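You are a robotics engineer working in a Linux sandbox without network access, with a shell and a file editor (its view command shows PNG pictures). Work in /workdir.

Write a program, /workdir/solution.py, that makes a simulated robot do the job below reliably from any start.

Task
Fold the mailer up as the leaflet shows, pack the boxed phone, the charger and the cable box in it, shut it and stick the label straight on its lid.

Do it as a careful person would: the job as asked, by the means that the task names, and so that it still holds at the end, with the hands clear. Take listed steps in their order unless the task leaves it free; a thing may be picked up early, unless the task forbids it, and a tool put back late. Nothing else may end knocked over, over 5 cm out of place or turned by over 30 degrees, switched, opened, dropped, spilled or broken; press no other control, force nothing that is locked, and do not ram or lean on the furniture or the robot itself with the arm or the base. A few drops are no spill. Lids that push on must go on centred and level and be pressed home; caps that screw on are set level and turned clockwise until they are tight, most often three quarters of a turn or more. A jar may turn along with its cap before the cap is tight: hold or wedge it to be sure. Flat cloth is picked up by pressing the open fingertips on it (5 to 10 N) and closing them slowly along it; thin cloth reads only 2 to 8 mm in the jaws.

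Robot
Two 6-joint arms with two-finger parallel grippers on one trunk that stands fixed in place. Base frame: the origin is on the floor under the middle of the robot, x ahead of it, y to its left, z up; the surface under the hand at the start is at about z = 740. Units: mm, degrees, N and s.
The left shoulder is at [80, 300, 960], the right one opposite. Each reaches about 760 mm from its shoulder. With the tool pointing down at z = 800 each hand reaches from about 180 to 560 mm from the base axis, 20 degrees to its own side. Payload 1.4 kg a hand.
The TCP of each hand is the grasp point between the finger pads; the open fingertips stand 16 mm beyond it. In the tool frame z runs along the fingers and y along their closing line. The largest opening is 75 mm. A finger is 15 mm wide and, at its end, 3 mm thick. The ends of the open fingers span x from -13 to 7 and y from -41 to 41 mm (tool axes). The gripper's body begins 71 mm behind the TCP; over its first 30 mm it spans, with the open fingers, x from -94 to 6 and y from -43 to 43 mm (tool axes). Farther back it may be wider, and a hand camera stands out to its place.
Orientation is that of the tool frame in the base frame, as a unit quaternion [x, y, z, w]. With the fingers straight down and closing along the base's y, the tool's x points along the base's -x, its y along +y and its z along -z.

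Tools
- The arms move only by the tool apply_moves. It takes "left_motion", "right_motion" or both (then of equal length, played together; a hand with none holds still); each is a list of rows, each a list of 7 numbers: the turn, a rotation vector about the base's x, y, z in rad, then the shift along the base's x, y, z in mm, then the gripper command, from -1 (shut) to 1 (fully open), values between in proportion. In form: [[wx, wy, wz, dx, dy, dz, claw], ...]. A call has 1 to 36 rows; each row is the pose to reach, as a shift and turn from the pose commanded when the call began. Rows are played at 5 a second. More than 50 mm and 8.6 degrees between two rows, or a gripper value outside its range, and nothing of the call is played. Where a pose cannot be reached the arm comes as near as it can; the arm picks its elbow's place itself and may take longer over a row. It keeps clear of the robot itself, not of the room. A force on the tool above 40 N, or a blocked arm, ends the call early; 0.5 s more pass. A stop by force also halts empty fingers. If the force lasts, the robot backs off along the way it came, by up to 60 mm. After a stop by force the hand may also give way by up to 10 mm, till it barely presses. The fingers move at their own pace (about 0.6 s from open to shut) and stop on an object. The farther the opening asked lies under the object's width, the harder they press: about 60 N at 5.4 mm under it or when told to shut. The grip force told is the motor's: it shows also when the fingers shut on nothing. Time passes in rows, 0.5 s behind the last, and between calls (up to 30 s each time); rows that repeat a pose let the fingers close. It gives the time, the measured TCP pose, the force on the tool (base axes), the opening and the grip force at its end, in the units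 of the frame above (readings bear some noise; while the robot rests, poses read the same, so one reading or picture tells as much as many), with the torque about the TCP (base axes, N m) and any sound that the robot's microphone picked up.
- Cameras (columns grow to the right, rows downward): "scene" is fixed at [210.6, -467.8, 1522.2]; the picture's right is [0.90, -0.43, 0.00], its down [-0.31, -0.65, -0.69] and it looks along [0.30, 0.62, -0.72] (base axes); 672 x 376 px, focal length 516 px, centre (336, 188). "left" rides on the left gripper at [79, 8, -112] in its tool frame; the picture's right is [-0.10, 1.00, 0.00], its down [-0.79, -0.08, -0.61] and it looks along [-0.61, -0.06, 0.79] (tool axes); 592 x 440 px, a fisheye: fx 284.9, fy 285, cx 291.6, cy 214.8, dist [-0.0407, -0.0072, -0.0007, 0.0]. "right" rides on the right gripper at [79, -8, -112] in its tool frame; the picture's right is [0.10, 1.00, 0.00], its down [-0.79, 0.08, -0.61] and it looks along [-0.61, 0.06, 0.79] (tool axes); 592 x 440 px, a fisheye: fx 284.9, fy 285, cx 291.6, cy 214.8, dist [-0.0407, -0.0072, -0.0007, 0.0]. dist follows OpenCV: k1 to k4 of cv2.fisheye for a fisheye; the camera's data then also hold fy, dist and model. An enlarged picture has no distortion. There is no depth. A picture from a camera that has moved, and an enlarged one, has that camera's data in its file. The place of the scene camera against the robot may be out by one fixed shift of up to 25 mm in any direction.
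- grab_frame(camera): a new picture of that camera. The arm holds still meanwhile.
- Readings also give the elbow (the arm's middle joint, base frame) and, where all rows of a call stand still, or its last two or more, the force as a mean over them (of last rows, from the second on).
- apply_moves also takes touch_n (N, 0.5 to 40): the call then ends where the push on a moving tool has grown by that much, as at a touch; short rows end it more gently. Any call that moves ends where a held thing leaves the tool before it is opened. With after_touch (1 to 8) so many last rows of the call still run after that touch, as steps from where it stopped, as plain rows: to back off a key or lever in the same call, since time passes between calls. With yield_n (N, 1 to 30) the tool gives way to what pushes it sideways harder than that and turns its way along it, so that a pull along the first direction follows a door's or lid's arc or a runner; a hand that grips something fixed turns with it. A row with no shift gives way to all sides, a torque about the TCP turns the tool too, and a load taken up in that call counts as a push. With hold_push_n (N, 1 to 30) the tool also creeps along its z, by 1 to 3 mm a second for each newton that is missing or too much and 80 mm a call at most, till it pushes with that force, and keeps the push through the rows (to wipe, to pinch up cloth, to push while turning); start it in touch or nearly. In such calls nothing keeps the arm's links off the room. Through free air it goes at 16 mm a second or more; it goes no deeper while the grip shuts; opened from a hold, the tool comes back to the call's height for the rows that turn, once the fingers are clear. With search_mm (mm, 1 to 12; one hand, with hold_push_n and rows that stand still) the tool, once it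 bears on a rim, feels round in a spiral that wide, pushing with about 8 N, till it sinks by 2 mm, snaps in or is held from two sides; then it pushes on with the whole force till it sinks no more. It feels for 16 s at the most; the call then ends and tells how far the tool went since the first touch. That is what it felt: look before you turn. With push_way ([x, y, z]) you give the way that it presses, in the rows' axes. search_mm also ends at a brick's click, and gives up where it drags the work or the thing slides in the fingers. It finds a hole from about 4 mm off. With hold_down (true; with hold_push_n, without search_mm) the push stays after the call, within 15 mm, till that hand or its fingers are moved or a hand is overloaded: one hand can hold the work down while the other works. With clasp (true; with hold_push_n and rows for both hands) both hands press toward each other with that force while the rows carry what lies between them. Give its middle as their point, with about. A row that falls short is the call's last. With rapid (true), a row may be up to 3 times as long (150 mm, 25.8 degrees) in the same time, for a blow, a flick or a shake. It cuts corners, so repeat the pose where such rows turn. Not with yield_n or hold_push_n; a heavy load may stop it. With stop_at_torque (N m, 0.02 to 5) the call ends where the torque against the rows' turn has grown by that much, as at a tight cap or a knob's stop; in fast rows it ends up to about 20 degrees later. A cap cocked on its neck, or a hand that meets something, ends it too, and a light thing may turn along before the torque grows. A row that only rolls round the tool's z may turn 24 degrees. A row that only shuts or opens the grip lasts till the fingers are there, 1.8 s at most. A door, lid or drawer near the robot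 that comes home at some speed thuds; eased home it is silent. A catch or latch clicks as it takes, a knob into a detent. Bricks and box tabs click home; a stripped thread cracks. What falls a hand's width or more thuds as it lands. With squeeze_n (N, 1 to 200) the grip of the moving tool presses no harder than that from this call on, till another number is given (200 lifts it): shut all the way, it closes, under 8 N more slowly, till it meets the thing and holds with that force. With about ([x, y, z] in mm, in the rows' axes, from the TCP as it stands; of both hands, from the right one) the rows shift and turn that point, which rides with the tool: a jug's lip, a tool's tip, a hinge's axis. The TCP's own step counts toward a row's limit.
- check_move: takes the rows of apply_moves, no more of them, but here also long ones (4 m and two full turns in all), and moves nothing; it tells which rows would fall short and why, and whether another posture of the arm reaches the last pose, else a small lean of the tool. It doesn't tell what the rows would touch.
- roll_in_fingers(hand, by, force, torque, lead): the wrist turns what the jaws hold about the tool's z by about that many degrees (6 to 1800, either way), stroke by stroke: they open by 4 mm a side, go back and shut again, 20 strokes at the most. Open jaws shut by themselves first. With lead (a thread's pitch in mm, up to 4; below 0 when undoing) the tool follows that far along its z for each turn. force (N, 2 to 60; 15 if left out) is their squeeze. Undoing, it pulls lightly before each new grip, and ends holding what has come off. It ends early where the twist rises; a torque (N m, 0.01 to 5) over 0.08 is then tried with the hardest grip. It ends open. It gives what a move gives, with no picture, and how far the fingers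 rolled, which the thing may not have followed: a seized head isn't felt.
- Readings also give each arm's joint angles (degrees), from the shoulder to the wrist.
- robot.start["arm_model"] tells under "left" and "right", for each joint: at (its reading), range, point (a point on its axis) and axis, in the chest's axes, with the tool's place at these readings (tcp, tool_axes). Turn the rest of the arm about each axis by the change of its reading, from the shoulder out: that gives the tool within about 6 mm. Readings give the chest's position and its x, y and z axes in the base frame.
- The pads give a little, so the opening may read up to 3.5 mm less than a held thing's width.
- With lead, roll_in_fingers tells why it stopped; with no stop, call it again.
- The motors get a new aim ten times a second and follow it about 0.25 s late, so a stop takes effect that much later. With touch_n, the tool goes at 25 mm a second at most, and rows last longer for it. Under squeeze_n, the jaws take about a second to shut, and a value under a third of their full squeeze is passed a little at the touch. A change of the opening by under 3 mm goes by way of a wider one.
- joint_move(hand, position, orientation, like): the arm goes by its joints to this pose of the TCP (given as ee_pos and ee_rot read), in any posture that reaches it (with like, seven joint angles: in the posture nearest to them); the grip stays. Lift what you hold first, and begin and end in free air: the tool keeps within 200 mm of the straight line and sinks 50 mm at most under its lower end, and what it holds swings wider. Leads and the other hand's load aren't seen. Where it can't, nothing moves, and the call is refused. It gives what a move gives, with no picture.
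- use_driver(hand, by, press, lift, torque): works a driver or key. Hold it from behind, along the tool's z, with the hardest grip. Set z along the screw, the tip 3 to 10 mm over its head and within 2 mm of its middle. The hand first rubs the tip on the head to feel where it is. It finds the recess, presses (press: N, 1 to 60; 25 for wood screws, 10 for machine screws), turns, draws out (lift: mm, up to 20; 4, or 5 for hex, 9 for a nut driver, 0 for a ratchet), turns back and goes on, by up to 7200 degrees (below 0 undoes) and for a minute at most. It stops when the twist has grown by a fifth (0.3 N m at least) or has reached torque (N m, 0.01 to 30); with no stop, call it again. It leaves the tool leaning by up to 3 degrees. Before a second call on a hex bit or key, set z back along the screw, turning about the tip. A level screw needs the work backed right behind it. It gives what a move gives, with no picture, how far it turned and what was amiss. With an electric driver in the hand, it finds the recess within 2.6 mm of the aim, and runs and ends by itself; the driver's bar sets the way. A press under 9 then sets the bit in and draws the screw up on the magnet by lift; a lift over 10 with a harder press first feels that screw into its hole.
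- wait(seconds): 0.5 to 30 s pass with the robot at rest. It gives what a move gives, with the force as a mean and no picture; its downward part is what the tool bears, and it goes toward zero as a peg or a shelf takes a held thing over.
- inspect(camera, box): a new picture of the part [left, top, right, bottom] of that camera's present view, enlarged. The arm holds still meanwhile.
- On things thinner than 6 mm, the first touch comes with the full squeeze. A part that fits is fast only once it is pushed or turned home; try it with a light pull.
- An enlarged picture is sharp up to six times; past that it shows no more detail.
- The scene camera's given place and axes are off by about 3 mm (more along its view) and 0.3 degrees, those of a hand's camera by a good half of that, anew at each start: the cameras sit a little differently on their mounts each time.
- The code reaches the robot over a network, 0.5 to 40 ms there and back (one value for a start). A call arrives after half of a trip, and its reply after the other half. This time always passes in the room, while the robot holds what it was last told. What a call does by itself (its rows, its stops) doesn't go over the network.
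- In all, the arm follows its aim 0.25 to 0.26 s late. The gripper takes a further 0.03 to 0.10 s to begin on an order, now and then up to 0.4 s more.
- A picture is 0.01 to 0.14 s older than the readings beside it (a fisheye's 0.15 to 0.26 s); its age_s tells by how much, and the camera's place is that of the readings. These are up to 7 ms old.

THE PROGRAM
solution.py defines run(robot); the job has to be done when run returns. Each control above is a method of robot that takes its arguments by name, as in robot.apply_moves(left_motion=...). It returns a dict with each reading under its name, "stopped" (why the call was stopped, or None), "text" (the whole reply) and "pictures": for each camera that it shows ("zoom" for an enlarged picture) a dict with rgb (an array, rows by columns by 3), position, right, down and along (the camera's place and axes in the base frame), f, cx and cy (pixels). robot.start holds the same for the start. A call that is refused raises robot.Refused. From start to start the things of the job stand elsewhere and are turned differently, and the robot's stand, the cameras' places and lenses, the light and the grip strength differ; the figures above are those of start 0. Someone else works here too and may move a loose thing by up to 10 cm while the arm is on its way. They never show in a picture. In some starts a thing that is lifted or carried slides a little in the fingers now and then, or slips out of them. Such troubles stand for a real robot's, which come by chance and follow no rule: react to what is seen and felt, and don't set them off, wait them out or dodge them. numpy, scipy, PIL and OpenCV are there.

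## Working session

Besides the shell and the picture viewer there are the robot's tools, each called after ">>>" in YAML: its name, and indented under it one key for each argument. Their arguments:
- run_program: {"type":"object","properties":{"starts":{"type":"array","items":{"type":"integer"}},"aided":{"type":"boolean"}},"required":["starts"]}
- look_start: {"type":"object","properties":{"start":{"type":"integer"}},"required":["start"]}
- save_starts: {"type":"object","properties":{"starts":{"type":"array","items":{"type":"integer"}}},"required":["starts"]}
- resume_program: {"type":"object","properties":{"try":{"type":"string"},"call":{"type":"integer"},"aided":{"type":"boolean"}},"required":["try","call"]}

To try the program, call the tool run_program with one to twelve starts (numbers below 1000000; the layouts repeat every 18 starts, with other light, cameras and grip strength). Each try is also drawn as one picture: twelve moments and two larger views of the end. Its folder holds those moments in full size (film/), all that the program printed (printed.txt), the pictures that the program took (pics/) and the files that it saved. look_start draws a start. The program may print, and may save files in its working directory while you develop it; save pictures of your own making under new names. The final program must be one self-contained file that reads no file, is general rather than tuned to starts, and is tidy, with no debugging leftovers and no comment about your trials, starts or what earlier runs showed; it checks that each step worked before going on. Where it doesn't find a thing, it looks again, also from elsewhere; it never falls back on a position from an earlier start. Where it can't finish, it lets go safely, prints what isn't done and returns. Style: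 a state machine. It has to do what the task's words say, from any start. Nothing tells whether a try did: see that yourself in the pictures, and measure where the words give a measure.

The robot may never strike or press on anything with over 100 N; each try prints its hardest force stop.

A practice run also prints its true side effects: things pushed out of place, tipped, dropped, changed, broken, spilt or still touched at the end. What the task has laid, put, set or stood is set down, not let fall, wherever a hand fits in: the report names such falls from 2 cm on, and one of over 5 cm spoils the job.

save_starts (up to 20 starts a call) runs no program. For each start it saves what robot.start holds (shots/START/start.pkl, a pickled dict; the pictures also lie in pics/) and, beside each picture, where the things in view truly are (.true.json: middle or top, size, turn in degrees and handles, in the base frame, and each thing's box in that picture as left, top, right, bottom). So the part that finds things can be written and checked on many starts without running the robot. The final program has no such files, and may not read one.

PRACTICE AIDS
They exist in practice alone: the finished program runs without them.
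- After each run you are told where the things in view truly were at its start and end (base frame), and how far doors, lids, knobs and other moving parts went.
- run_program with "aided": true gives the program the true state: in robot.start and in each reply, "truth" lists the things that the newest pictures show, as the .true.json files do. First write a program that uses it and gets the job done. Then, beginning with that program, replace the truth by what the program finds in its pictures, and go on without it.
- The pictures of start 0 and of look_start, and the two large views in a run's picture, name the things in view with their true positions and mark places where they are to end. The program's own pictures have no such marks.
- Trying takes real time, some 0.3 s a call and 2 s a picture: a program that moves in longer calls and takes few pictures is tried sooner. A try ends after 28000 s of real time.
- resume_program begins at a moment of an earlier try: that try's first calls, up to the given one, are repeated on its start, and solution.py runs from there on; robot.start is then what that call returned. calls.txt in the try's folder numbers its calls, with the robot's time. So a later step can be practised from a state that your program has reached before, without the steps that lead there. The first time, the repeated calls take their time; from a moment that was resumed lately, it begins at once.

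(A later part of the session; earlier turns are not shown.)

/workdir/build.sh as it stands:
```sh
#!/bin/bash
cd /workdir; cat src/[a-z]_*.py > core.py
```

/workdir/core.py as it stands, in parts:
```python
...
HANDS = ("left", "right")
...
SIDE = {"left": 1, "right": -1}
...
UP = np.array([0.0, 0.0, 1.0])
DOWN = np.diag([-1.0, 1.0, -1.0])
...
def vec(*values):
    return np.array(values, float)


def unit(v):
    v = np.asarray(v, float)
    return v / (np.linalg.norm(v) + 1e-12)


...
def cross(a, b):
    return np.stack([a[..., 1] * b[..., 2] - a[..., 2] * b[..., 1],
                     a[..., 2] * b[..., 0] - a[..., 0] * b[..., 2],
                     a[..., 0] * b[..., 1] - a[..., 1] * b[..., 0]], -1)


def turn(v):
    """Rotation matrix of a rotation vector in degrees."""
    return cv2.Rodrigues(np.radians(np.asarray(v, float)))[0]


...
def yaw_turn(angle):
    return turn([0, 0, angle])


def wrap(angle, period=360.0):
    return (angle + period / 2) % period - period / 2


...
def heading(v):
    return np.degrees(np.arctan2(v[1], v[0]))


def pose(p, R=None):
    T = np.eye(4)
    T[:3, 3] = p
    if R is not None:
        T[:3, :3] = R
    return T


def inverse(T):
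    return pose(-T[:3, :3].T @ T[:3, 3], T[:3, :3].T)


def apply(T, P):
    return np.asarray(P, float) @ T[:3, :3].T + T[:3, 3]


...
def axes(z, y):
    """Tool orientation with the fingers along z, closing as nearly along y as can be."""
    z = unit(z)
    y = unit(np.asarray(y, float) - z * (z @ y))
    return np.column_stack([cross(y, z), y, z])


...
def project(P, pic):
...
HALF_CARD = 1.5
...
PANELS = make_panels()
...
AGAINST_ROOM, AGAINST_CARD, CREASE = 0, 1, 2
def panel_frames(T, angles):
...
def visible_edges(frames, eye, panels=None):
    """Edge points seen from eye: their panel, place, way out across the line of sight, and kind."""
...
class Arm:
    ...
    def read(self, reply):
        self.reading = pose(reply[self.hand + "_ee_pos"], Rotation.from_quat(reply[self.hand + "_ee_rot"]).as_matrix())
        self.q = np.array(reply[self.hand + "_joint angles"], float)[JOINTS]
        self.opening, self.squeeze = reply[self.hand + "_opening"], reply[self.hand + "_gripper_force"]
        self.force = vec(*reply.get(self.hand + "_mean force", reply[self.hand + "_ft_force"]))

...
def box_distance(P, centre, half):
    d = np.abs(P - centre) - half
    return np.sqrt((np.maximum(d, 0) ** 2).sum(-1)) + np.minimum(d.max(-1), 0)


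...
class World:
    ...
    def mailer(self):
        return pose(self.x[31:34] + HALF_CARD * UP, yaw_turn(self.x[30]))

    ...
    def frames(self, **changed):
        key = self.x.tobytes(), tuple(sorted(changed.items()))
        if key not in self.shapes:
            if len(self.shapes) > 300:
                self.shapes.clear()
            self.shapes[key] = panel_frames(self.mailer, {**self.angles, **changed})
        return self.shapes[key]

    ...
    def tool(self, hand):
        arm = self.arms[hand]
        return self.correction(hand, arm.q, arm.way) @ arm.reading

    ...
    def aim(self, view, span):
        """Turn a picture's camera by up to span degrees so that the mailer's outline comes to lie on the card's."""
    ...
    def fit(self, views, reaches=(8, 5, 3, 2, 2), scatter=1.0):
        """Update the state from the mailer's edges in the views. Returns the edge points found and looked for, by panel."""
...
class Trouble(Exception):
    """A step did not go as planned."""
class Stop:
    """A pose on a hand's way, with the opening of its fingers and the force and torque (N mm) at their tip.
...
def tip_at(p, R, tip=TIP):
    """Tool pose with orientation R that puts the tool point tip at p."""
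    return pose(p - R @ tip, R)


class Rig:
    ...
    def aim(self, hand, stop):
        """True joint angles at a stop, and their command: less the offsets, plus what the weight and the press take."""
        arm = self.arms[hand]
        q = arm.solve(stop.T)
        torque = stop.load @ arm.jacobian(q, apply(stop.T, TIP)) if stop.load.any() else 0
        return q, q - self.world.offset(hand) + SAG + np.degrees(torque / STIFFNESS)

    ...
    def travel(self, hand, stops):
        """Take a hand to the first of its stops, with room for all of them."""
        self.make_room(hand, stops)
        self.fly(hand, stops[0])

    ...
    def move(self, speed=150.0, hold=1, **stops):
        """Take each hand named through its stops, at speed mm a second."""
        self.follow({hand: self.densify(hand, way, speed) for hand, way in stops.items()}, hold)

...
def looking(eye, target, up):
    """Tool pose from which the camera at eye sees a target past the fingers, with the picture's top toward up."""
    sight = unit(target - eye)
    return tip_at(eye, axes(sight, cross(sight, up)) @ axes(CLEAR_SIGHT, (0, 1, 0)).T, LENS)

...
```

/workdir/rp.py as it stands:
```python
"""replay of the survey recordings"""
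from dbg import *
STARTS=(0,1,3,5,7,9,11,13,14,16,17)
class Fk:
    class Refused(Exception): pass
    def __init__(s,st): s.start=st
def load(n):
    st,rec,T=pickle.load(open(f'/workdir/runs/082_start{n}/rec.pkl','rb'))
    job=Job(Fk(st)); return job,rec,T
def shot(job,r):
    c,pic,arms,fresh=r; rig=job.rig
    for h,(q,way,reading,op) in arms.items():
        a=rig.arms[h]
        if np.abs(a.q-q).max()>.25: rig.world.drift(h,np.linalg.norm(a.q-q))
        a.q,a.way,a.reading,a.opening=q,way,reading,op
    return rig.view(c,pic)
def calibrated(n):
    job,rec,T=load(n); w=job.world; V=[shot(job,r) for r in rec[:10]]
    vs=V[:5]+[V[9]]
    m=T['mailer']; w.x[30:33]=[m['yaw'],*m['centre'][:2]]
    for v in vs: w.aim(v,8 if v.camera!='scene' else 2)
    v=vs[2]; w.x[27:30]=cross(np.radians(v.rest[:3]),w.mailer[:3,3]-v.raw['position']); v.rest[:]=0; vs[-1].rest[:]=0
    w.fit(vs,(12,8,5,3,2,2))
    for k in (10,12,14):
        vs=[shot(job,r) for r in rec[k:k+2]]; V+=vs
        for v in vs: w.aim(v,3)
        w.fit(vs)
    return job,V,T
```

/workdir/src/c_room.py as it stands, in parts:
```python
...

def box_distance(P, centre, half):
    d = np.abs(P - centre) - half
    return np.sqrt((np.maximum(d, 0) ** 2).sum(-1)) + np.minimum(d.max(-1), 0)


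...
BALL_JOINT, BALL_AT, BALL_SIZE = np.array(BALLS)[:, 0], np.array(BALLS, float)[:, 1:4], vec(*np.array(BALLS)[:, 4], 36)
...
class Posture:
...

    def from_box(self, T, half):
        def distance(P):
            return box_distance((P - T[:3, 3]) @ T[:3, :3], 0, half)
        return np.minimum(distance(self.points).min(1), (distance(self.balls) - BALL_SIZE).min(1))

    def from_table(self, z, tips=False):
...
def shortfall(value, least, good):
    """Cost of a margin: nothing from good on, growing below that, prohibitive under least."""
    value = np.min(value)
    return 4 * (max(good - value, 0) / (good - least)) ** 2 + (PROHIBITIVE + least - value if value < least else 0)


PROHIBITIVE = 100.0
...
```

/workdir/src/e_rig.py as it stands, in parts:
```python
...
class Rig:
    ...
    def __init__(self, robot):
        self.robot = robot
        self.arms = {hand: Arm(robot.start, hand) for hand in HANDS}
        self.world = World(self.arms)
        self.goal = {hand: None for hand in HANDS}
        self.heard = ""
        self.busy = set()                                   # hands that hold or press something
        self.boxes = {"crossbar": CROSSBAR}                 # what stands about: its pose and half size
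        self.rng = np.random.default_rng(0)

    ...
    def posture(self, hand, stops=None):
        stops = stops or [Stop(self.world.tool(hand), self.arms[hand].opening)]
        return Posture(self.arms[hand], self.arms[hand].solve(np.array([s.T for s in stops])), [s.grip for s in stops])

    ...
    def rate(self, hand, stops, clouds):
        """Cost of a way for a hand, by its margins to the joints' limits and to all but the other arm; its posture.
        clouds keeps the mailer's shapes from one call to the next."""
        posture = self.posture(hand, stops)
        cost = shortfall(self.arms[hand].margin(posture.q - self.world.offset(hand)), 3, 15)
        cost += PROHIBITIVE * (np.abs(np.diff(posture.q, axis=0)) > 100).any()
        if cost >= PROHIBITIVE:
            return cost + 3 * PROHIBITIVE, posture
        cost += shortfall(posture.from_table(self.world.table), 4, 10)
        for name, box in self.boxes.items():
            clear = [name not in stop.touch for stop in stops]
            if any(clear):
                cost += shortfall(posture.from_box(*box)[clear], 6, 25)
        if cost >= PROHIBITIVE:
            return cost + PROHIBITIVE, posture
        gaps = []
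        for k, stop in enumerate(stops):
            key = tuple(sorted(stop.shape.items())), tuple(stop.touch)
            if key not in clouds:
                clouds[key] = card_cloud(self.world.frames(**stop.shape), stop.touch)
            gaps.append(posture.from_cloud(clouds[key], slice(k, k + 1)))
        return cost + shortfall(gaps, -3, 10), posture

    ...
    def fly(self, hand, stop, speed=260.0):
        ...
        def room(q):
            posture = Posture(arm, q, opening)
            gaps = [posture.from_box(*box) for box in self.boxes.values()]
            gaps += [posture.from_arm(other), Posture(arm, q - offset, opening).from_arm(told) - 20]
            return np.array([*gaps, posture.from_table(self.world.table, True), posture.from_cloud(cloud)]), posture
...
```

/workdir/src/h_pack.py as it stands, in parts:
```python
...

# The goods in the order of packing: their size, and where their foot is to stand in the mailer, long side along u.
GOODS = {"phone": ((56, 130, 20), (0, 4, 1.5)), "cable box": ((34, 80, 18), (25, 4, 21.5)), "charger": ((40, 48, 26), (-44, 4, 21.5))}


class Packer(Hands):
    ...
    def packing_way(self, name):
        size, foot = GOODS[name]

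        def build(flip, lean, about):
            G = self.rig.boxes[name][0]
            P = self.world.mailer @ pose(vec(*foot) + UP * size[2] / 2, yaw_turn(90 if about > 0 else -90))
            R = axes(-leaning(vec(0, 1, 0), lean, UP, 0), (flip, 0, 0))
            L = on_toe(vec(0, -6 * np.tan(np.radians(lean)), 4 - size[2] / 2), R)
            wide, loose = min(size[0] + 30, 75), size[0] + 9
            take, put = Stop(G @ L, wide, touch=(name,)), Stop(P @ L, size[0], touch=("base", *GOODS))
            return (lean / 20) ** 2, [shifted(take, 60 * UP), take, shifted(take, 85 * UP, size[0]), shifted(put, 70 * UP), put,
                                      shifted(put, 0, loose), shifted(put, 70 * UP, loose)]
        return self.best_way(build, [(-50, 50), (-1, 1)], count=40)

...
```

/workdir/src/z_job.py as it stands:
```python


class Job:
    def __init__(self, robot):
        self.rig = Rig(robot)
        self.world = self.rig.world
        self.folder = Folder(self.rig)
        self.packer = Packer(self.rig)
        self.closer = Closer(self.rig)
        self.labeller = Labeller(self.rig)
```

View /workdir/tmp.png

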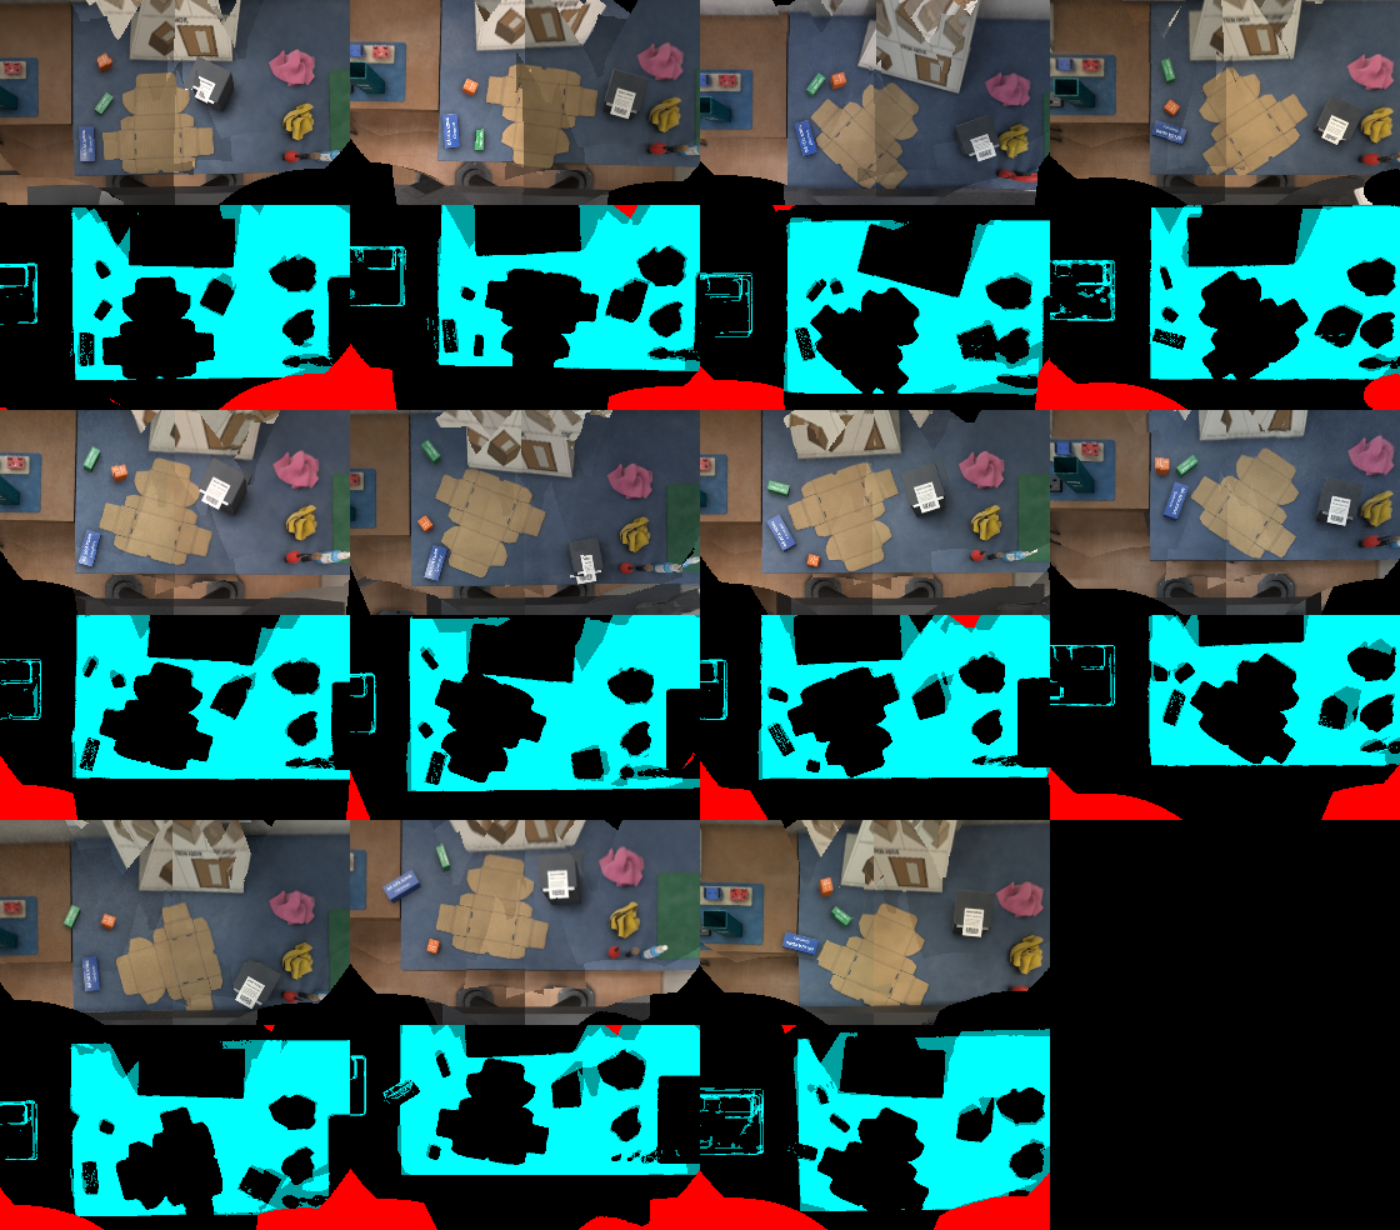

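```bash
cd /workdir && cat > src/f_eyes.py <<'EOF'

# ---------------------------------------------------------------- finding things

LENS = vec(79, 0, -112)                             # a hand's camera in its tool frame
CLEAR_SIGHT = unit(vec(-0.33, 0, 1))                # the way it looks past the fingers
HALF_SIZE = {"phone": vec(28, 65, 10), "cable box": vec(17, 40, 9), "charger": vec(20, 24, 13), "label": vec(30, 42, 0),
             "feeder": vec(60, 59, 37.5)}
GOODS = ("phone", "cable box", "charger")
CELL = 5.0
TABLE_GRID = np.stack(np.meshgrid(np.arange(100, 900, CELL), np.arange(-680, 680, CELL), [0.0], indexing="ij"), -1)[:, :, 0]


def looking(eye, target, up=(-1, 0, 0)):
    """Tool pose from which the camera at eye sees a target past the fingers, with the picture's top toward up."""
    sight = unit(target - eye)
    return tip_at(eye, axes(sight, cross(sight, vec(*up))) @ axes(CLEAR_SIGHT, (0, 1, 0)).T, LENS)


def ramp(x, low, high):
    return np.clip((x - low) / (high - low), 0, 1)


def tinted(name, red, blue, light):
    """How well pixels fit a thing, by the logarithms of their redness, blueness and brightness against the table's."""
    if name == "table":
        return ramp(np.hypot(red, blue), 0.14, 0.09) * ramp(light, 0.6, 0.4)
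    if name == "phone":
        return ramp(blue - 0.3 * red, 0.08, 0.3)
    if name == "cable box":
        return ramp(red + blue, -0.25, -0.65) * ramp(red, 0.05, -0.05) * ramp(light, -0.15, 0.15)
    if name == "charger":
        return ramp(red, 0.53, 0.68) * ramp(blue, -0.35, -0.5)
    neutral = ramp(np.hypot(red - 0.16, blue + 0.19), 0.2, 0.12)
    return neutral * (ramp(light, 0.4, 0.85) if name == "label" else ramp(light, 0.45, 0.3))


def match(values, outline, place, levels):
    """Move a place (yaw, x, y), in ever finer steps, to where values(P) falls most from within outline(place) to
    beyond it. levels give the step and span of the shift and of the turn. Returns the place, that fall and the share
    of the outline that is in sight."""
    for step, span, turn_step, turn_span in levels:
        grid = np.arange(-span, span + 0.01, step)
        shifts = np.stack(np.meshgrid(grid, grid, [0.0]), -1).reshape(-1, 1, 3)
        found = []
        for yaw in place[0] + np.arange(-turn_span, turn_span + 0.01, turn_step):
            Q, X = outline(yaw, *place[1:])
            fall = values(Q - max(step, 1.5) * X + shifts) - values(Q + max(step, 1.5) * X + shifts)
            k = np.argmax(np.nansum(fall, 1))
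            found.append((np.nansum(fall[k]) / len(Q), np.isfinite(fall[k]).mean(), vec(yaw, *(place[1:] + shifts[k, 0, :2]))))
        score, seen, place = max(found, key=lambda item: item[0])
    return place, score, seen


def box_outline(half, foot, eye):
    """The outline that a box standing at the height foot shows from eye."""
    X = np.repeat(vec((1, 0, 0), (0, 1, 0), (-1, 0, 0), (0, -1, 0)), 8, 0)
    Q = (X + cross(UP, X) * np.tile(np.linspace(-0.85, 0.85, 8), 4)[:, None]) * half

    def outline(yaw, x, y):
        R = yaw_turn(yaw)
        P, out = Q @ R.T + (x, y, foot), X @ R.T
        return P + np.outer(((eye - P) * out).sum(1) < 0, 2 * half[2] * UP), out
    return outline


def place_of(T):
    return vec(heading(T[:3, 0]), *T[:2, 3])


def standing(place, z):
    return pose(vec(*place[1:], z), yaw_turn(place[0]))


class Eyes:
    """Finds the mailer and the things round it, and follows the mailer's shape."""

    # Where the left hand's camera goes to look round, and what it looks at; the right hand mirrors it.
    LOOKOUTS = [((230, 170, 1120), (400, 90, 740)), ((290, 280, 1100), (520, 300, 740)), ((250, 290, 1080), (300, 300, 740))]

    def __init__(self, rig):
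        self.rig, self.world = rig, rig.world
        self.table_colour = {}
        self.table_edges = None                             # x of the near one, y of the left one

    def reader(self, view, name):
        """What tells for points how well a view shows a thing's colour there; nan where they are hidden."""
        colour, shown = view.colour + 3, view.maps[..., 3] > 0
        if name == "mailer":
            image = view.maps[..., 2]
        else:
            r, g, b = colour.transpose(2, 0, 1)
            table = shown & (b > 1.25 * r) & (b > 1.08 * g) & (b < 1.9 * r) & (b > 35)
            if table.mean() > 0.08 or view.camera not in self.table_colour:
                self.table_colour[view.camera] = np.median(colour[table if table.any() else shown], 0)
            r, g, b = np.log(colour / self.table_colour[view.camera]).transpose(2, 0, 1)
            image = tinted(name, r - g, b - g, g)
            if name in HALF_SIZE:
                image = cv2.morphologyEx(image, cv2.MORPH_CLOSE, np.ones((5, 5), np.uint8))
        pic, image = self.world.pic(view), np.where(shown, image, np.nan).astype(np.float32)

        def values(P):
            px = project(P.reshape(-1, 3), pic).astype(np.float32).reshape(*P.shape[:2], 2)
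            return cv2.remap(image, px[..., 0], px[..., 1], cv2.INTER_LINEAR, borderValue=np.nan)
        return values

    def look_round(self, aside=0.0):
        """Pictures of the whole table, from places that lie up to so many millimetres from the usual ones."""
        rig, views = self.rig, []
        for eye, target in self.LOOKOUTS:
            eye = eye + aside * rig.rng.uniform((-0.3, -0.3, -1), (1, 1, 0))
            stops = {hand: [Stop(looking(eye * (1, SIDE[hand], 1), vec(*target) * (1, SIDE[hand], 1)))] for hand in HANDS}
            if views:
                rig.move(220, **stops)
            else:
                for hand in sorted(HANDS, key=lambda hand: SIDE[hand] * self.world.tool(hand)[1, 3]):
                    rig.travel(hand, stops[hand])
            views += [rig.view(hand) for hand in HANDS]
        return views + [rig.view("scene")]

    def seek_mailer(self, view, place, span, turn_span):
        """Where a view shows the mailer, in the shape that it has, within these spans of a place; how clearly."""
        world, eye = self.world, self.world.pic(view)["position"]
        shape = panel_frames(np.eye(4), world.angles)

        def outline(*place):
            M = standing(place, world.table + HALF_CARD)
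            _, Q, X, kind = visible_edges({name: M @ F for name, F in shape.items()}, eye)
            pick = np.flatnonzero(kind == AGAINST_ROOM)
            pick = pick[np.linspace(0, len(pick) - 1, 70).astype(int)]
            return Q[pick], X[pick]
        levels = [(16, span, 8, turn_span), (6, 18, 3, 6), (2.5, 5, 1, 2)]
        return match(self.reader(view, "mailer"), outline, place, levels)[:2]

    def find_blank(self, views):
        """Find the flat blank in the pictures of a look round, and set the cameras right by it."""
        world, views = self.world, views[:2] + views[-1:]
        found = [self.seek_mailer(view, vec(0, 400, 0), 224, 176) for view in views]
        world.x[30:33], clearness = max(found, key=lambda item: item[1])
        if clearness < 0.3:
            raise Trouble("the blank is not to be seen")
        for view in views:
            world.aim(view, 2.5 if view.camera == "scene" else 10)
        scene = views[-1]
        world.x[27:30] += cross(np.radians(scene.rest[:3]), world.mailer[:3, 3] - scene.raw["position"])
        scene.rest[:] = 0
        found, sought = world.fit(views, (12, 8, 5, 3, 2, 2))
        if found.sum() < 0.5 * sought.sum() + 30:
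            raise Trouble("the pictures do not agree on the blank")

    def calibrate(self):
        """Look at the blank from close by, in postures like those of the work."""
        centre = np.clip(apply(self.world.mailer, (0, 30, 0)) + (10, 0, 0), (300, -40, 0), (440, 60, 0))
        for tilt, roll, at in ((25, 50, (0, 120, 870)), (20, -40, (-40, 115, 860)), (30, 0, (20, 95, 850))):
            self.rig.move(200, **{hand: [Stop(pose(centre + vec(*at) * (1, s, 1), yaw_turn(-35 * s) @ turn((0, -tilt, 0)) @ yaw_turn(roll * s) @ DOWN))]
                                  for hand, s in SIDE.items()})
            views = [self.rig.view(hand) for hand in HANDS]
            for view in views:
                self.world.aim(view, 3)
            self.world.fit(views)

    def spot(self, views, name, foot, near=(480, 0), radius=620):
        """The pose of one of the goods or of the label, lying at the height foot within radius of near; None if no view shows it."""
        half, found = HALF_SIZE[name], []
        grid = TABLE_GRID + (foot + half[2]) * UP
        for view in views:
            values, eye = self.reader(view, name), self.world.pic(view)["position"]
            image = np.nan_to_num(values(grid)) * (np.linalg.norm(grid[..., :2] - near, axis=-1) < radius + half[1])
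            image *= np.linalg.norm((grid - eye)[..., :2], axis=-1) < 1.6 * (eye[2] - foot)
            _, _, stats, middles = cv2.connectedComponentsWithStats((image > 0.5).astype(np.uint8))
            for area, middle in zip(stats[1:, 4] * CELL ** 2 / (4 * half[0] * half[1]), middles[1:]):
                if 0.3 < area < 2.4:
                    start = vec(0, *(grid[0, 0, :2] + CELL * middle[::-1]))
                    levels = [(4, 24, 10, 90), (1.5, 4.5, 3, 9), (0.5, 1.5, 0.75, 2.25)]
                    place, fall, seen = match(values, box_outline(half, foot, eye), start, levels)
                    if seen > 0.5 and fall > 0.3 * seen:
                        found.append((fall * (1.5 - np.linalg.norm(eye - vec(*place[1:], foot)) / 2000), place))
        return standing(max(found, key=lambda item: item[0])[1], foot + half[2]) if found else None

    def find_good(self, views, name, **where):
        G = self.spot(views, name, self.world.table, **where)
        if G is not None:
            self.rig.boxes[name] = G, HALF_SIZE[name]
        return G is not None

    def find_label(self, views, **where):
        """Find the label, and its feeder under the end that is stuck on."""
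        L = self.spot(views, "label", self.world.table + 2 * HALF_SIZE["feeder"][2], **where)
        if L is None:
            return False
        beside = np.array([[(x, s * y, 0) for x in (-45, 45) for y in (40, 60, 80)] for s in (1, -1)])
        dark = np.nansum([self.reader(view, "feeder")(apply(L, beside)) for view in views], (0, 2))
        L = L @ pose((0, 0, 0), yaw_turn(180 * (dark[1] > dark[0])))
        self.rig.boxes["label"] = L, HALF_SIZE["label"] + UP
        self.rig.boxes["feeder"] = L @ pose((0, 41, -HALF_SIZE["feeder"][2])), HALF_SIZE["feeder"]
        return True

    def find_room(self, views):
        """Find the table's edges, the leaflet and whatever else stands about, by where the views show the bare table."""
        boxes, table = self.rig.boxes, self.world.table
        readers = [self.reader(view, "table") for view in views]

        def bare(height):
            shown = [cv2.erode((np.nan_to_num(values(TABLE_GRID + (table + height) * UP)) > 0.5).astype(np.uint8), np.ones((2, 2), np.uint8))
                     for values in readers]
            return np.sum(shown, 0) > 0

        def cells(P):
            return ((P[..., :2] - TABLE_GRID[0, 0, :2]) / CELL)[..., ::-1].astype(np.float32)
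        blank = np.zeros(TABLE_GRID.shape[:2], np.uint8)
        for name, F in self.world.frames().items():
            cv2.fillPoly(blank, [cells(apply(F, np.insert(PANELS[name]["poly"], 2, 0, 1))).round().astype(np.int32)], 1)
        free = bare(0)
        rows, columns = free[:, 70:170].mean(1), free[:100].mean(0)
        self.table_edges = TABLE_GRID[np.argmax(rows > 0.2), 0, 0], TABLE_GRID[0, np.flatnonzero(columns > 0.2)[-1], 1]
        taken = (~free & (cv2.dilate(blank, np.ones((3, 3), np.uint8)) == 0)).astype(np.float32)

        def foot(yaw, x, y):
            Q = np.array([(0, v, 0) for v in range(-190, 191, 20)] + [(u, v, 0) for u in (15, 35, 55) for v in (-205, 205)], float)
            return apply(standing((yaw, x, y), 0), Q), np.where(Q[:, :1] == 0, (-1, 0, 0), np.sign(Q) * (0, 1, 0)) @ yaw_turn(yaw).T
        place = match(lambda P: cv2.remap(taken, cells(P), None, cv2.INTER_LINEAR, borderMode=cv2.BORDER_REPLICATE), foot,
                      vec(0, 690, 0), [(12, 168, 4, 28), (5, 15, 1.5, 4.5)])[0]
        boxes["leaflet"] = standing(place, table) @ pose((0, 0, 0), turn((0, -50, 0))) @ pose((190, 0, -30)), vec(190, 210, 30)
        for name in [name for name in boxes if name.startswith("clutter")]:
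            del boxes[name]
        unknown = (TABLE_GRID[..., 0] > self.table_edges[0] + 15) & (TABLE_GRID[..., 1] < self.table_edges[1] - 15)
        unknown &= (TABLE_GRID[..., 0] < min(place[1], 700)) & (cv2.dilate(blank, np.ones((9, 9), np.uint8)) == 0)
        for G, half in list(boxes.values()):
            unknown &= box_distance(apply(inverse(G), TABLE_GRID + (table + 10) * UP), 0, half) > 28
        for height, top in ((0, 50), (60, 135)):
            unknown &= ~bare(height)
            solid = cv2.morphologyEx(unknown.astype(np.uint8), cv2.MORPH_OPEN, np.ones((3, 3), np.uint8))
            for contour in cv2.findContours(solid, cv2.RETR_EXTERNAL, cv2.CHAIN_APPROX_SIMPLE)[0]:
                middle, size, yaw = cv2.minAreaRect(np.float32(contour[:, 0, ::-1] * CELL + TABLE_GRID[0, 0, :2]))
                if size[0] * size[1] > 300:
                    boxes[f"clutter {len(boxes)}"] = standing((yaw, *middle), table + top / 2), vec(*size, top) / 2 + (5, 5, 0)
EOF
python - <<'EOF'
import re
s=open('/workdir/src/h_pack.py').read()
s=s.replace('''# The goods in the order of packing: their size, and where their foot is to stand in the mailer, long side along u.
GOODS = {"phone": ((56, 130, 20), (0, 4, 1.5)), "cable box": ((34, 80, 18), (25, 4, 21.5)), "charger": ((40, 48, 26), (-44, 4, 21.5))}
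''','''# Where the foot of each of the goods is to stand in the mailer, long side along u.
BERTHS = {"phone": (0, 4, 1.5), "cable box": (25, 4, 21.5), "charger": (-44, 4, 21.5)}
''').replace("size, foot = GOODS[name]","size, foot = 2 * HALF_SIZE[name], BERTHS[name]")
open('/workdir/src/h_pack.py','w').write(s)
s=open('/workdir/src/z_job.py').read()
s=s.replace("        self.folder =","        self.eyes = Eyes(self.rig)\n        self.folder =")
open('/workdir/src/z_job.py','w').write(s)
EOF
./build.sh; cat > t_eyes.py <<'EOF'
from rp import *
ims=[]
for n in STARTS:
    job,rec,T=load(n); w=job.world; e=job.eyes; rig=job.rig; t0=time.process_time()
    for r in rec[:3]: shot(job,r)
    V=[shot(job,r) for r in rec[3:10]]
    e.find_blank(V); t1=time.process_time()
    for k in (10,12,14):
        vs=[shot(job,r) for r in rec[k:k+2]]
        for v in vs: w.aim(v,3)
        f,s=w.fit(vs)
    for v in V[:-1]: v.rest[:]=0; w.aim(v,2)
    m=T['mailer']; D=w.mailer@inverse(pose(m['centre'],yaw_turn(m['yaw']))); out=f'{n} m{(w.x[30:33]-[m["yaw"],*m["centre"][:2]]).round().astype(int)}'; t2=time.process_time()
    for name,tn in (('phone','boxed phone'),('cable box','cable box'),('charger','charger'),('label','label')):
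        ok=e.find_label(V) if name=='label' else e.find_good(V,name)
        if not ok: out+=f' {name} NONE'; continue
        d=place_of(rig.boxes[name][0])-place_of(D@pose(T[tn]['centre'],yaw_turn(T[tn]['yaw']))); d[0]=wrap(d[0],360 if name=='label' else 180); out+=f' {name[:3]}{d.round().astype(int)}'
    t3=time.process_time(); e.find_room(V)
    print(' '.join(out.split()),[int(x) for x in e.table_edges],f'{t1-t0:.1f} {t3-t2:.1f} {time.process_time()-t3:.1f}')
    best=np.full(TABLE_GRID.shape[:2],9.); im=np.zeros((*TABLE_GRID.shape[:2],3),np.uint8)
    for v in V[:-1]:
        pic=w.pic(v); P=TABLE_GRID+740*UP; px=project(P.reshape(-1,3),pic).astype(np.float32).reshape(*P.shape[:2],2); d=P-pic['position']; sl=np.hypot(d[...,0],d[...,1])/-d[...,2]
        take=(cv2.remap(v.maps[...,3],px,None,cv2.INTER_LINEAR)>.99)&(sl<best); im[take]=cv2.remap(v.raw['rgb'],px,None,cv2.INTER_LINEAR)[take]; best[take]=sl[take]
    im=cv2.resize(im[...,::-1],None,fx=2,fy=2)
    for name,(G,h) in rig.boxes.items():
        P=apply(G,vec((-1,-1,1),(1,-1,1),(1,1,1),(-1,1,1))*h); c=(0,0,255) if name.startswith('clut') and h[2]>30 else (0,255,255) if name.startswith('clut') else (0,255,0)
        cv2.polylines(im,[(((P[:,:2]-TABLE_GRID[0,0,:2])/CELL*2+.5)[:,::-1]).round().astype(np.int32)],True,c)
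    ims.append(im[::-1,::-1])
ims.append(ims[0]*0); cv2.imwrite('tmp.png',cv2.resize(np.vstack([np.hstack(ims[i:i+3]) for i in (0,3,6,9)]),None,fx=.9,fy=.9,interpolation=cv2.INTER_AREA))
EOF
python t_eyes.py
```

```text
0 m[0 7 2] pho[ 1 -2 0] cab[-1 6 0] cha[-90 4 5] lab[ 1 -1 0] [210, 565] 1.6 0.6 0.1
1 m[-2 1 -8] pho[ 2 -6 -1] cab[ 0 4 -1] cha[-89 3 -8] lab[ 0 4 -4] [250, 340] 1.4 0.6 0.1
3 m[-1 -2 -1] pho[ 1 -2 0] cab[ 0 2 -2] cha[-89 4 4] lab[0 3 0] [150, 535] 1.4 0.6 0.1
5 m[-1 4 0] pho[ 1 -5 -1] cab[0 9 1] cha[-90 6 -5] lab[ 0 2 -2] [205, 475] 1.4 0.6 0.1
7 m[-1 -3 -3] pho[ 0 -1 -4] cab[-1 16 -1] cha[90 7 0] lab[-1 -3 0] [245, 405] 1.3 0.6 0.1
9 m[0 0 5] pho[ 0 -1 -1] cab[-1 0 -3] cha[0 1 0] lab[ 0 2 -4] [205, 630] 1.4 0.6 0.1
11 m[ 0 -1 1] pho[-1 2 0] cab[ 0 13 8] cha[-1 3 -1] lab[1 5 0] [255, 460] 1.3 0.5 0.1
13 m[-1 3 -4] pho[-1 0 0] cab[-1 17 -5] cha[89 12 -2] lab[1 3 1] [300, 305] 1.3 0.5 0.1
14 m[ 0 -12 9] pho[ 1 -2 -3] cab[0 6 4] cha[90 3 -7] lab[-1 -2 0] [140, 580] 1.3 0.6 0.1
16 m[ 0 4 -4] pho[-1 3 -4] cab[ 1 18 1] cha[0 3 4] lab[-1 -2 1] [305, 505] 1.2 0.5 0.1
17 m[1 8 0] pho[ 0 0 -1] cab[-3 4 -2] cha[-2 14 -7] lab[-1 -1 0] [160, 470] 1.3 0.6 0.1
```

View /workdir/tmp.png

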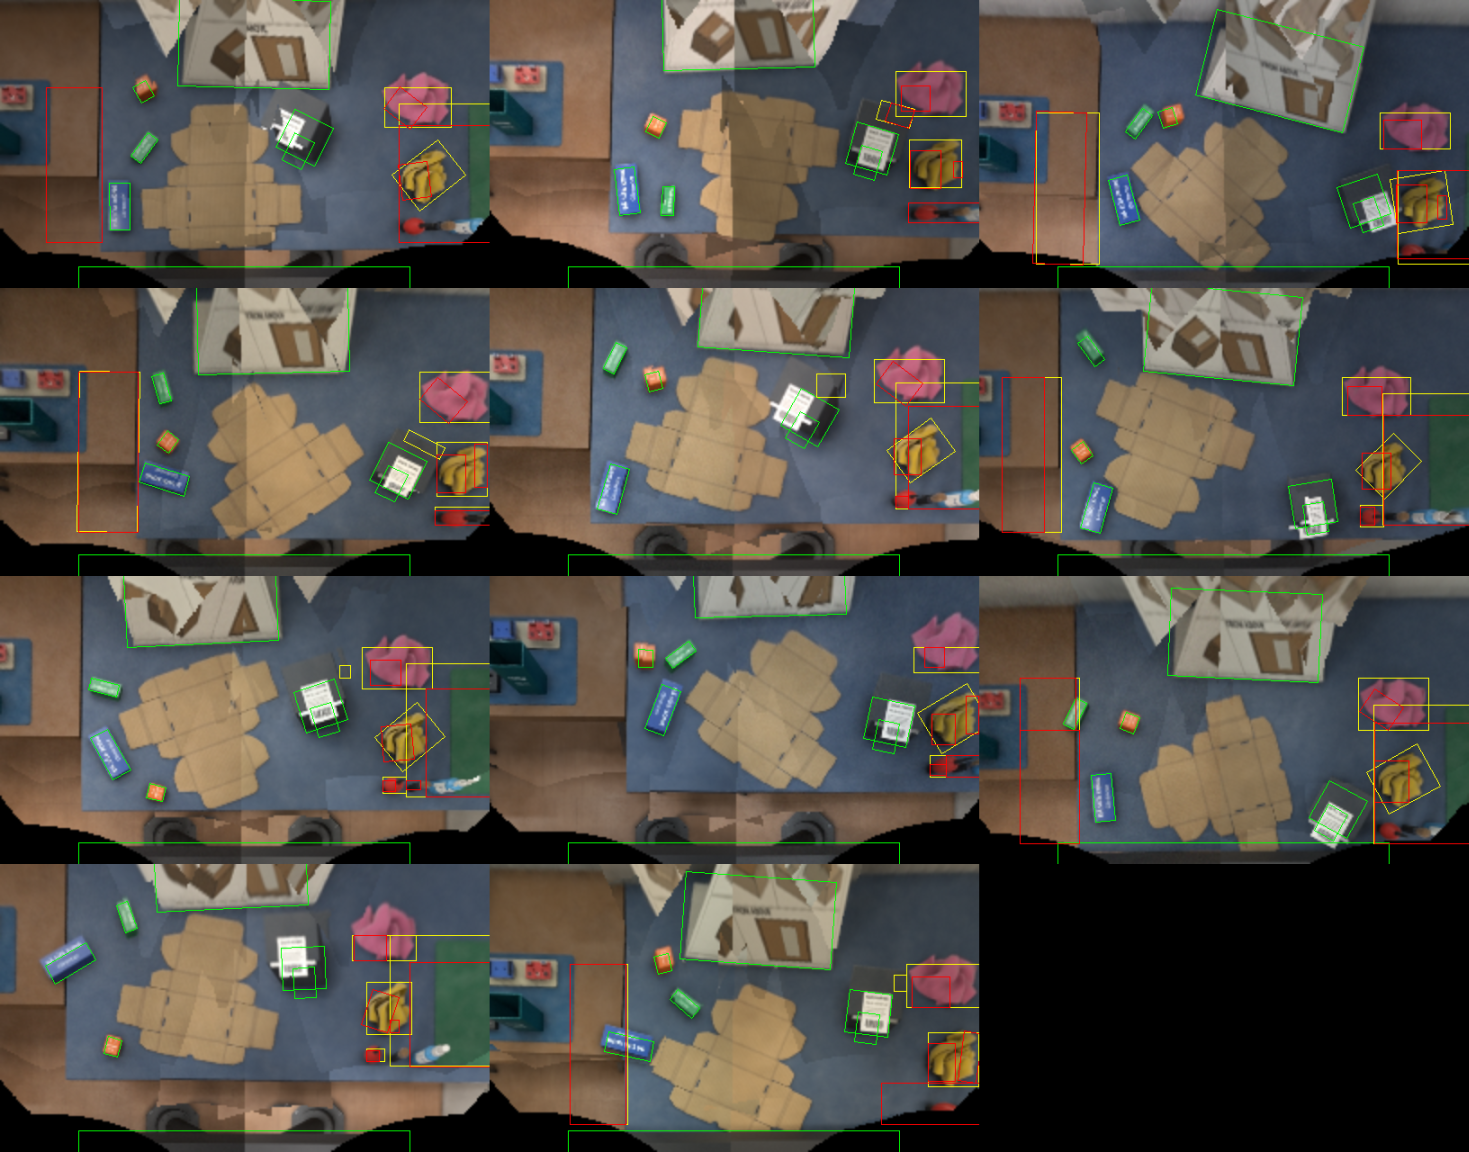

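```bash
cd /workdir && cp -r src old/src_0710 && python - <<'EOF'
def sub(f,a,b):
    s=open(f).read(); assert a in s,(f,a); open(f,'w').write(s.replace(a,b))
f='src/f_eyes.py'
sub(f,'''CELL = 5.0
TABLE_GRID = np.stack(np.meshgrid(np.arange(100, 900, CELL), np.arange(-680, 680, CELL), [0.0], indexing="ij"), -1)[:, :, 0]
''','')
s=open(f).read(); i=s.index("        def cells(P):")
s=s[:i]+'''        blank = np.zeros(TABLE_GRID.shape[:2], np.uint8)
        for name, F in self.world.frames().items():
            cv2.fillPoly(blank, [cells(apply(F, np.insert(PANELS[name]["poly"], 2, 0, 1))).round().astype(np.int32)], 1)
        _, parts, stats, _ = cv2.connectedComponentsWithStats(bare(0) | cv2.dilate(blank, np.ones((3, 3), np.uint8)))
        taken = (parts != 1 + np.argmax(stats[1:, 4])).astype(np.float32)
        x, y = TABLE_GRID[..., 0], TABLE_GRID[..., 1]
        self.table_edges = x[np.argmax(taken[:, 70:170].mean(1) < 0.6), 0], y[0, np.flatnonzero(taken[40:120].mean(0) < 0.6)[-1]]

        def foot(yaw, x, y):
            Q = np.array([(0, v, 0) for v in range(-190, 191, 20)] + [(u, v, 0) for u in (15, 35, 55) for v in (-205, 205)], float)
            return apply(standing((yaw, x, y), 0), Q), np.where(Q[:, :1] == 0, (-1, 0, 0), np.sign(Q) * (0, 1, 0)) @ yaw_turn(yaw).T
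        place = match(lambda P: on_map(taken, P), foot, vec(0, 690, 0), [(12, 168, 4, 28), (5, 15, 1.5, 4.5)])[0]
        boxes["leaflet"] = standing(place, table) @ pose((0, 0, 0), turn((0, -50, 0))) @ pose((190, 0, -30)), vec(190, 210, 30)
        unknown = (x > self.table_edges[0] + 15) & (y < self.table_edges[1] - 15) & (x < min(place[1], 700))
        unknown &= cv2.dilate(blank, np.ones((9, 9), np.uint8)) == 0
        for G, half in boxes.values():
            unknown &= box_distance(apply(inverse(G), TABLE_GRID + (table + 10) * UP), 0, half) > 28
        self.rig.clutter = []
        for height, top in ((0, 50), (60, 135)):
            unknown &= bare(height) == 0
            solid = cv2.morphologyEx(unknown.astype(np.uint8), cv2.MORPH_OPEN, np.ones((3, 3), np.uint8))
            self.rig.clutter.append((table + top, np.minimum(CELL * cv2.distanceTransform(1 - solid, cv2.DIST_L2, 5), 999)))
'''
s=s.replace("            return np.sum(shown, 0) > 0\n\n","            return np.max(shown, 0)\n")
open(f,'w').write(s)
f='src/c_room.py'
sub(f,'''

def box_distance(''','''CELL = 5.0                                          # of the maps of the table
TABLE_GRID = np.stack(np.meshgrid(np.arange(100, 900, CELL), np.arange(-680, 680, CELL), [0.0], indexing="ij"), -1)[:, :, 0]


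def cells(P):
    return ((P[..., :2] - TABLE_GRID[0, 0, :2]) / CELL)[..., ::-1].astype(np.float32)


def on_map(image, P):
    """The values of a map of the table under a two-dimensional array of points."""
    return cv2.remap(image, cells(P), None, cv2.INTER_LINEAR, borderMode=cv2.BORDER_REPLICATE)


def box_distance(''')
sub(f,'''    def from_box(self, T, half):
        def distance(P):
            return box_distance((P - T[:3, 3]) @ T[:3, :3], 0, half)
        return np.minimum(distance(self.points).min(1), (distance(self.balls) - BALL_SIZE).min(1))
''','''    def least(self, distance):
        return np.minimum(distance(self.points).min(1), (distance(self.balls) - BALL_SIZE).min(1))

    def from_box(self, T, half):
        return self.least(lambda P: box_distance((P - T[:3, 3]) @ T[:3, :3], 0, half))

    def from_clutter(self, top, distances):
        return self.least(lambda P: np.hypot(on_map(distances, P), np.maximum(P[..., 2] - top, 0)))
''')
f='src/e_rig.py'
sub(f,'''        self.rng =''','''        self.clutter = []                                   # things of unknown shape: their top, a map of the distance from them
        self.rng =''')
sub(f,'''        if cost >= PROHIBITIVE:
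            return cost + PROHIBITIVE, posture
''','''        cost += sum(shortfall(posture.from_clutter(*layer), 5, 25) for layer in self.clutter)
        if cost >= PROHIBITIVE:
            return cost + PROHIBITIVE, posture
''')
sub(f,"gaps = [posture.from_box(*box) for box in self.boxes.values()]","gaps = [posture.from_box(*box) for box in self.boxes.values()] + [posture.from_clutter(*layer) for layer in self.clutter]")
s=open('t_eyes.py').read()
s=s.replace("    ims.append(im[::-1,::-1])","    for k,(top,d) in enumerate(rig.clutter): cv2.drawContours(im,cv2.findContours(cv2.resize((d<1).astype(np.uint8),None,fx=2,fy=2),cv2.RETR_LIST,1)[0],-1,(0,255*(1-k),255))\n    ims.append(im[::-1,::-1]); ROOMS[n]=(w.x.copy(),rig.boxes,rig.clutter,e.table_edges)")
s=s.replace("ims=[]","ims=[]; ROOMS={}")+"pickle.dump(ROOMS,open('rooms.pkl','wb'))\n"
open('t_eyes.py','w').write(s)
EOF
./build.sh; python t_eyes.py | cut -c1-130
```

```text
0 m[0 7 2] pho[ 1 -2 0] cab[-1 6 0] cha[-90 4 5] lab[ 1 -1 0] [210, 400] 1.4 0.6 0.1
1 m[-2 1 -8] pho[ 2 -6 -1] cab[ 0 4 -1] cha[-89 3 -8] lab[ 0 4 -4] [250, 340] 1.3 0.6 0.1
3 m[-1 -2 -1] pho[ 1 -2 0] cab[ 0 2 -2] cha[-89 4 4] lab[0 3 0] [150, 355] 1.3 0.6 0.1
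5 m[-1 4 0] pho[ 1 -5 -1] cab[0 9 1] cha[-90 6 -5] lab[ 0 2 -2] [205, 295] 1.3 0.6 0.1
7 m[-1 -3 -3] pho[ 0 -1 -4] cab[-1 16 -1] cha[90 7 0] lab[-1 -3 0] [245, 400] 1.4 0.6 0.1
9 m[0 0 5] pho[ 0 -1 -1] cab[-1 0 -3] cha[0 1 0] lab[ 0 2 -4] [205, 460] 1.4 0.6 0.1
11 m[ 0 -1 1] pho[-1 2 0] cab[ 0 13 8] cha[-1 3 -1] lab[1 5 0] [255, 455] 1.4 0.5 0.1
13 m[-1 3 -4] pho[-1 0 0] cab[-1 17 -5] cha[89 12 -2] lab[1 3 1] [305, 305] 1.3 0.5 0.1
14 m[ 0 -12 9] pho[ 1 -2 -3] cab[0 6 4] cha[90 3 -7] lab[-1 -2 0] [140, 405] 1.4 0.6 0.1
16 m[ 0 4 -4] pho[-1 3 -4] cab[ 1 18 1] cha[0 3 4] lab[-1 -2 1] [305, 495] 1.3 0.5 0.1
17 m[1 8 0] pho[ 0 0 -1] cab[-3 4 -2] cha[-2 14 -7] lab[-1 -1 0] [155, 305] 1.3 0.6 0.1
```

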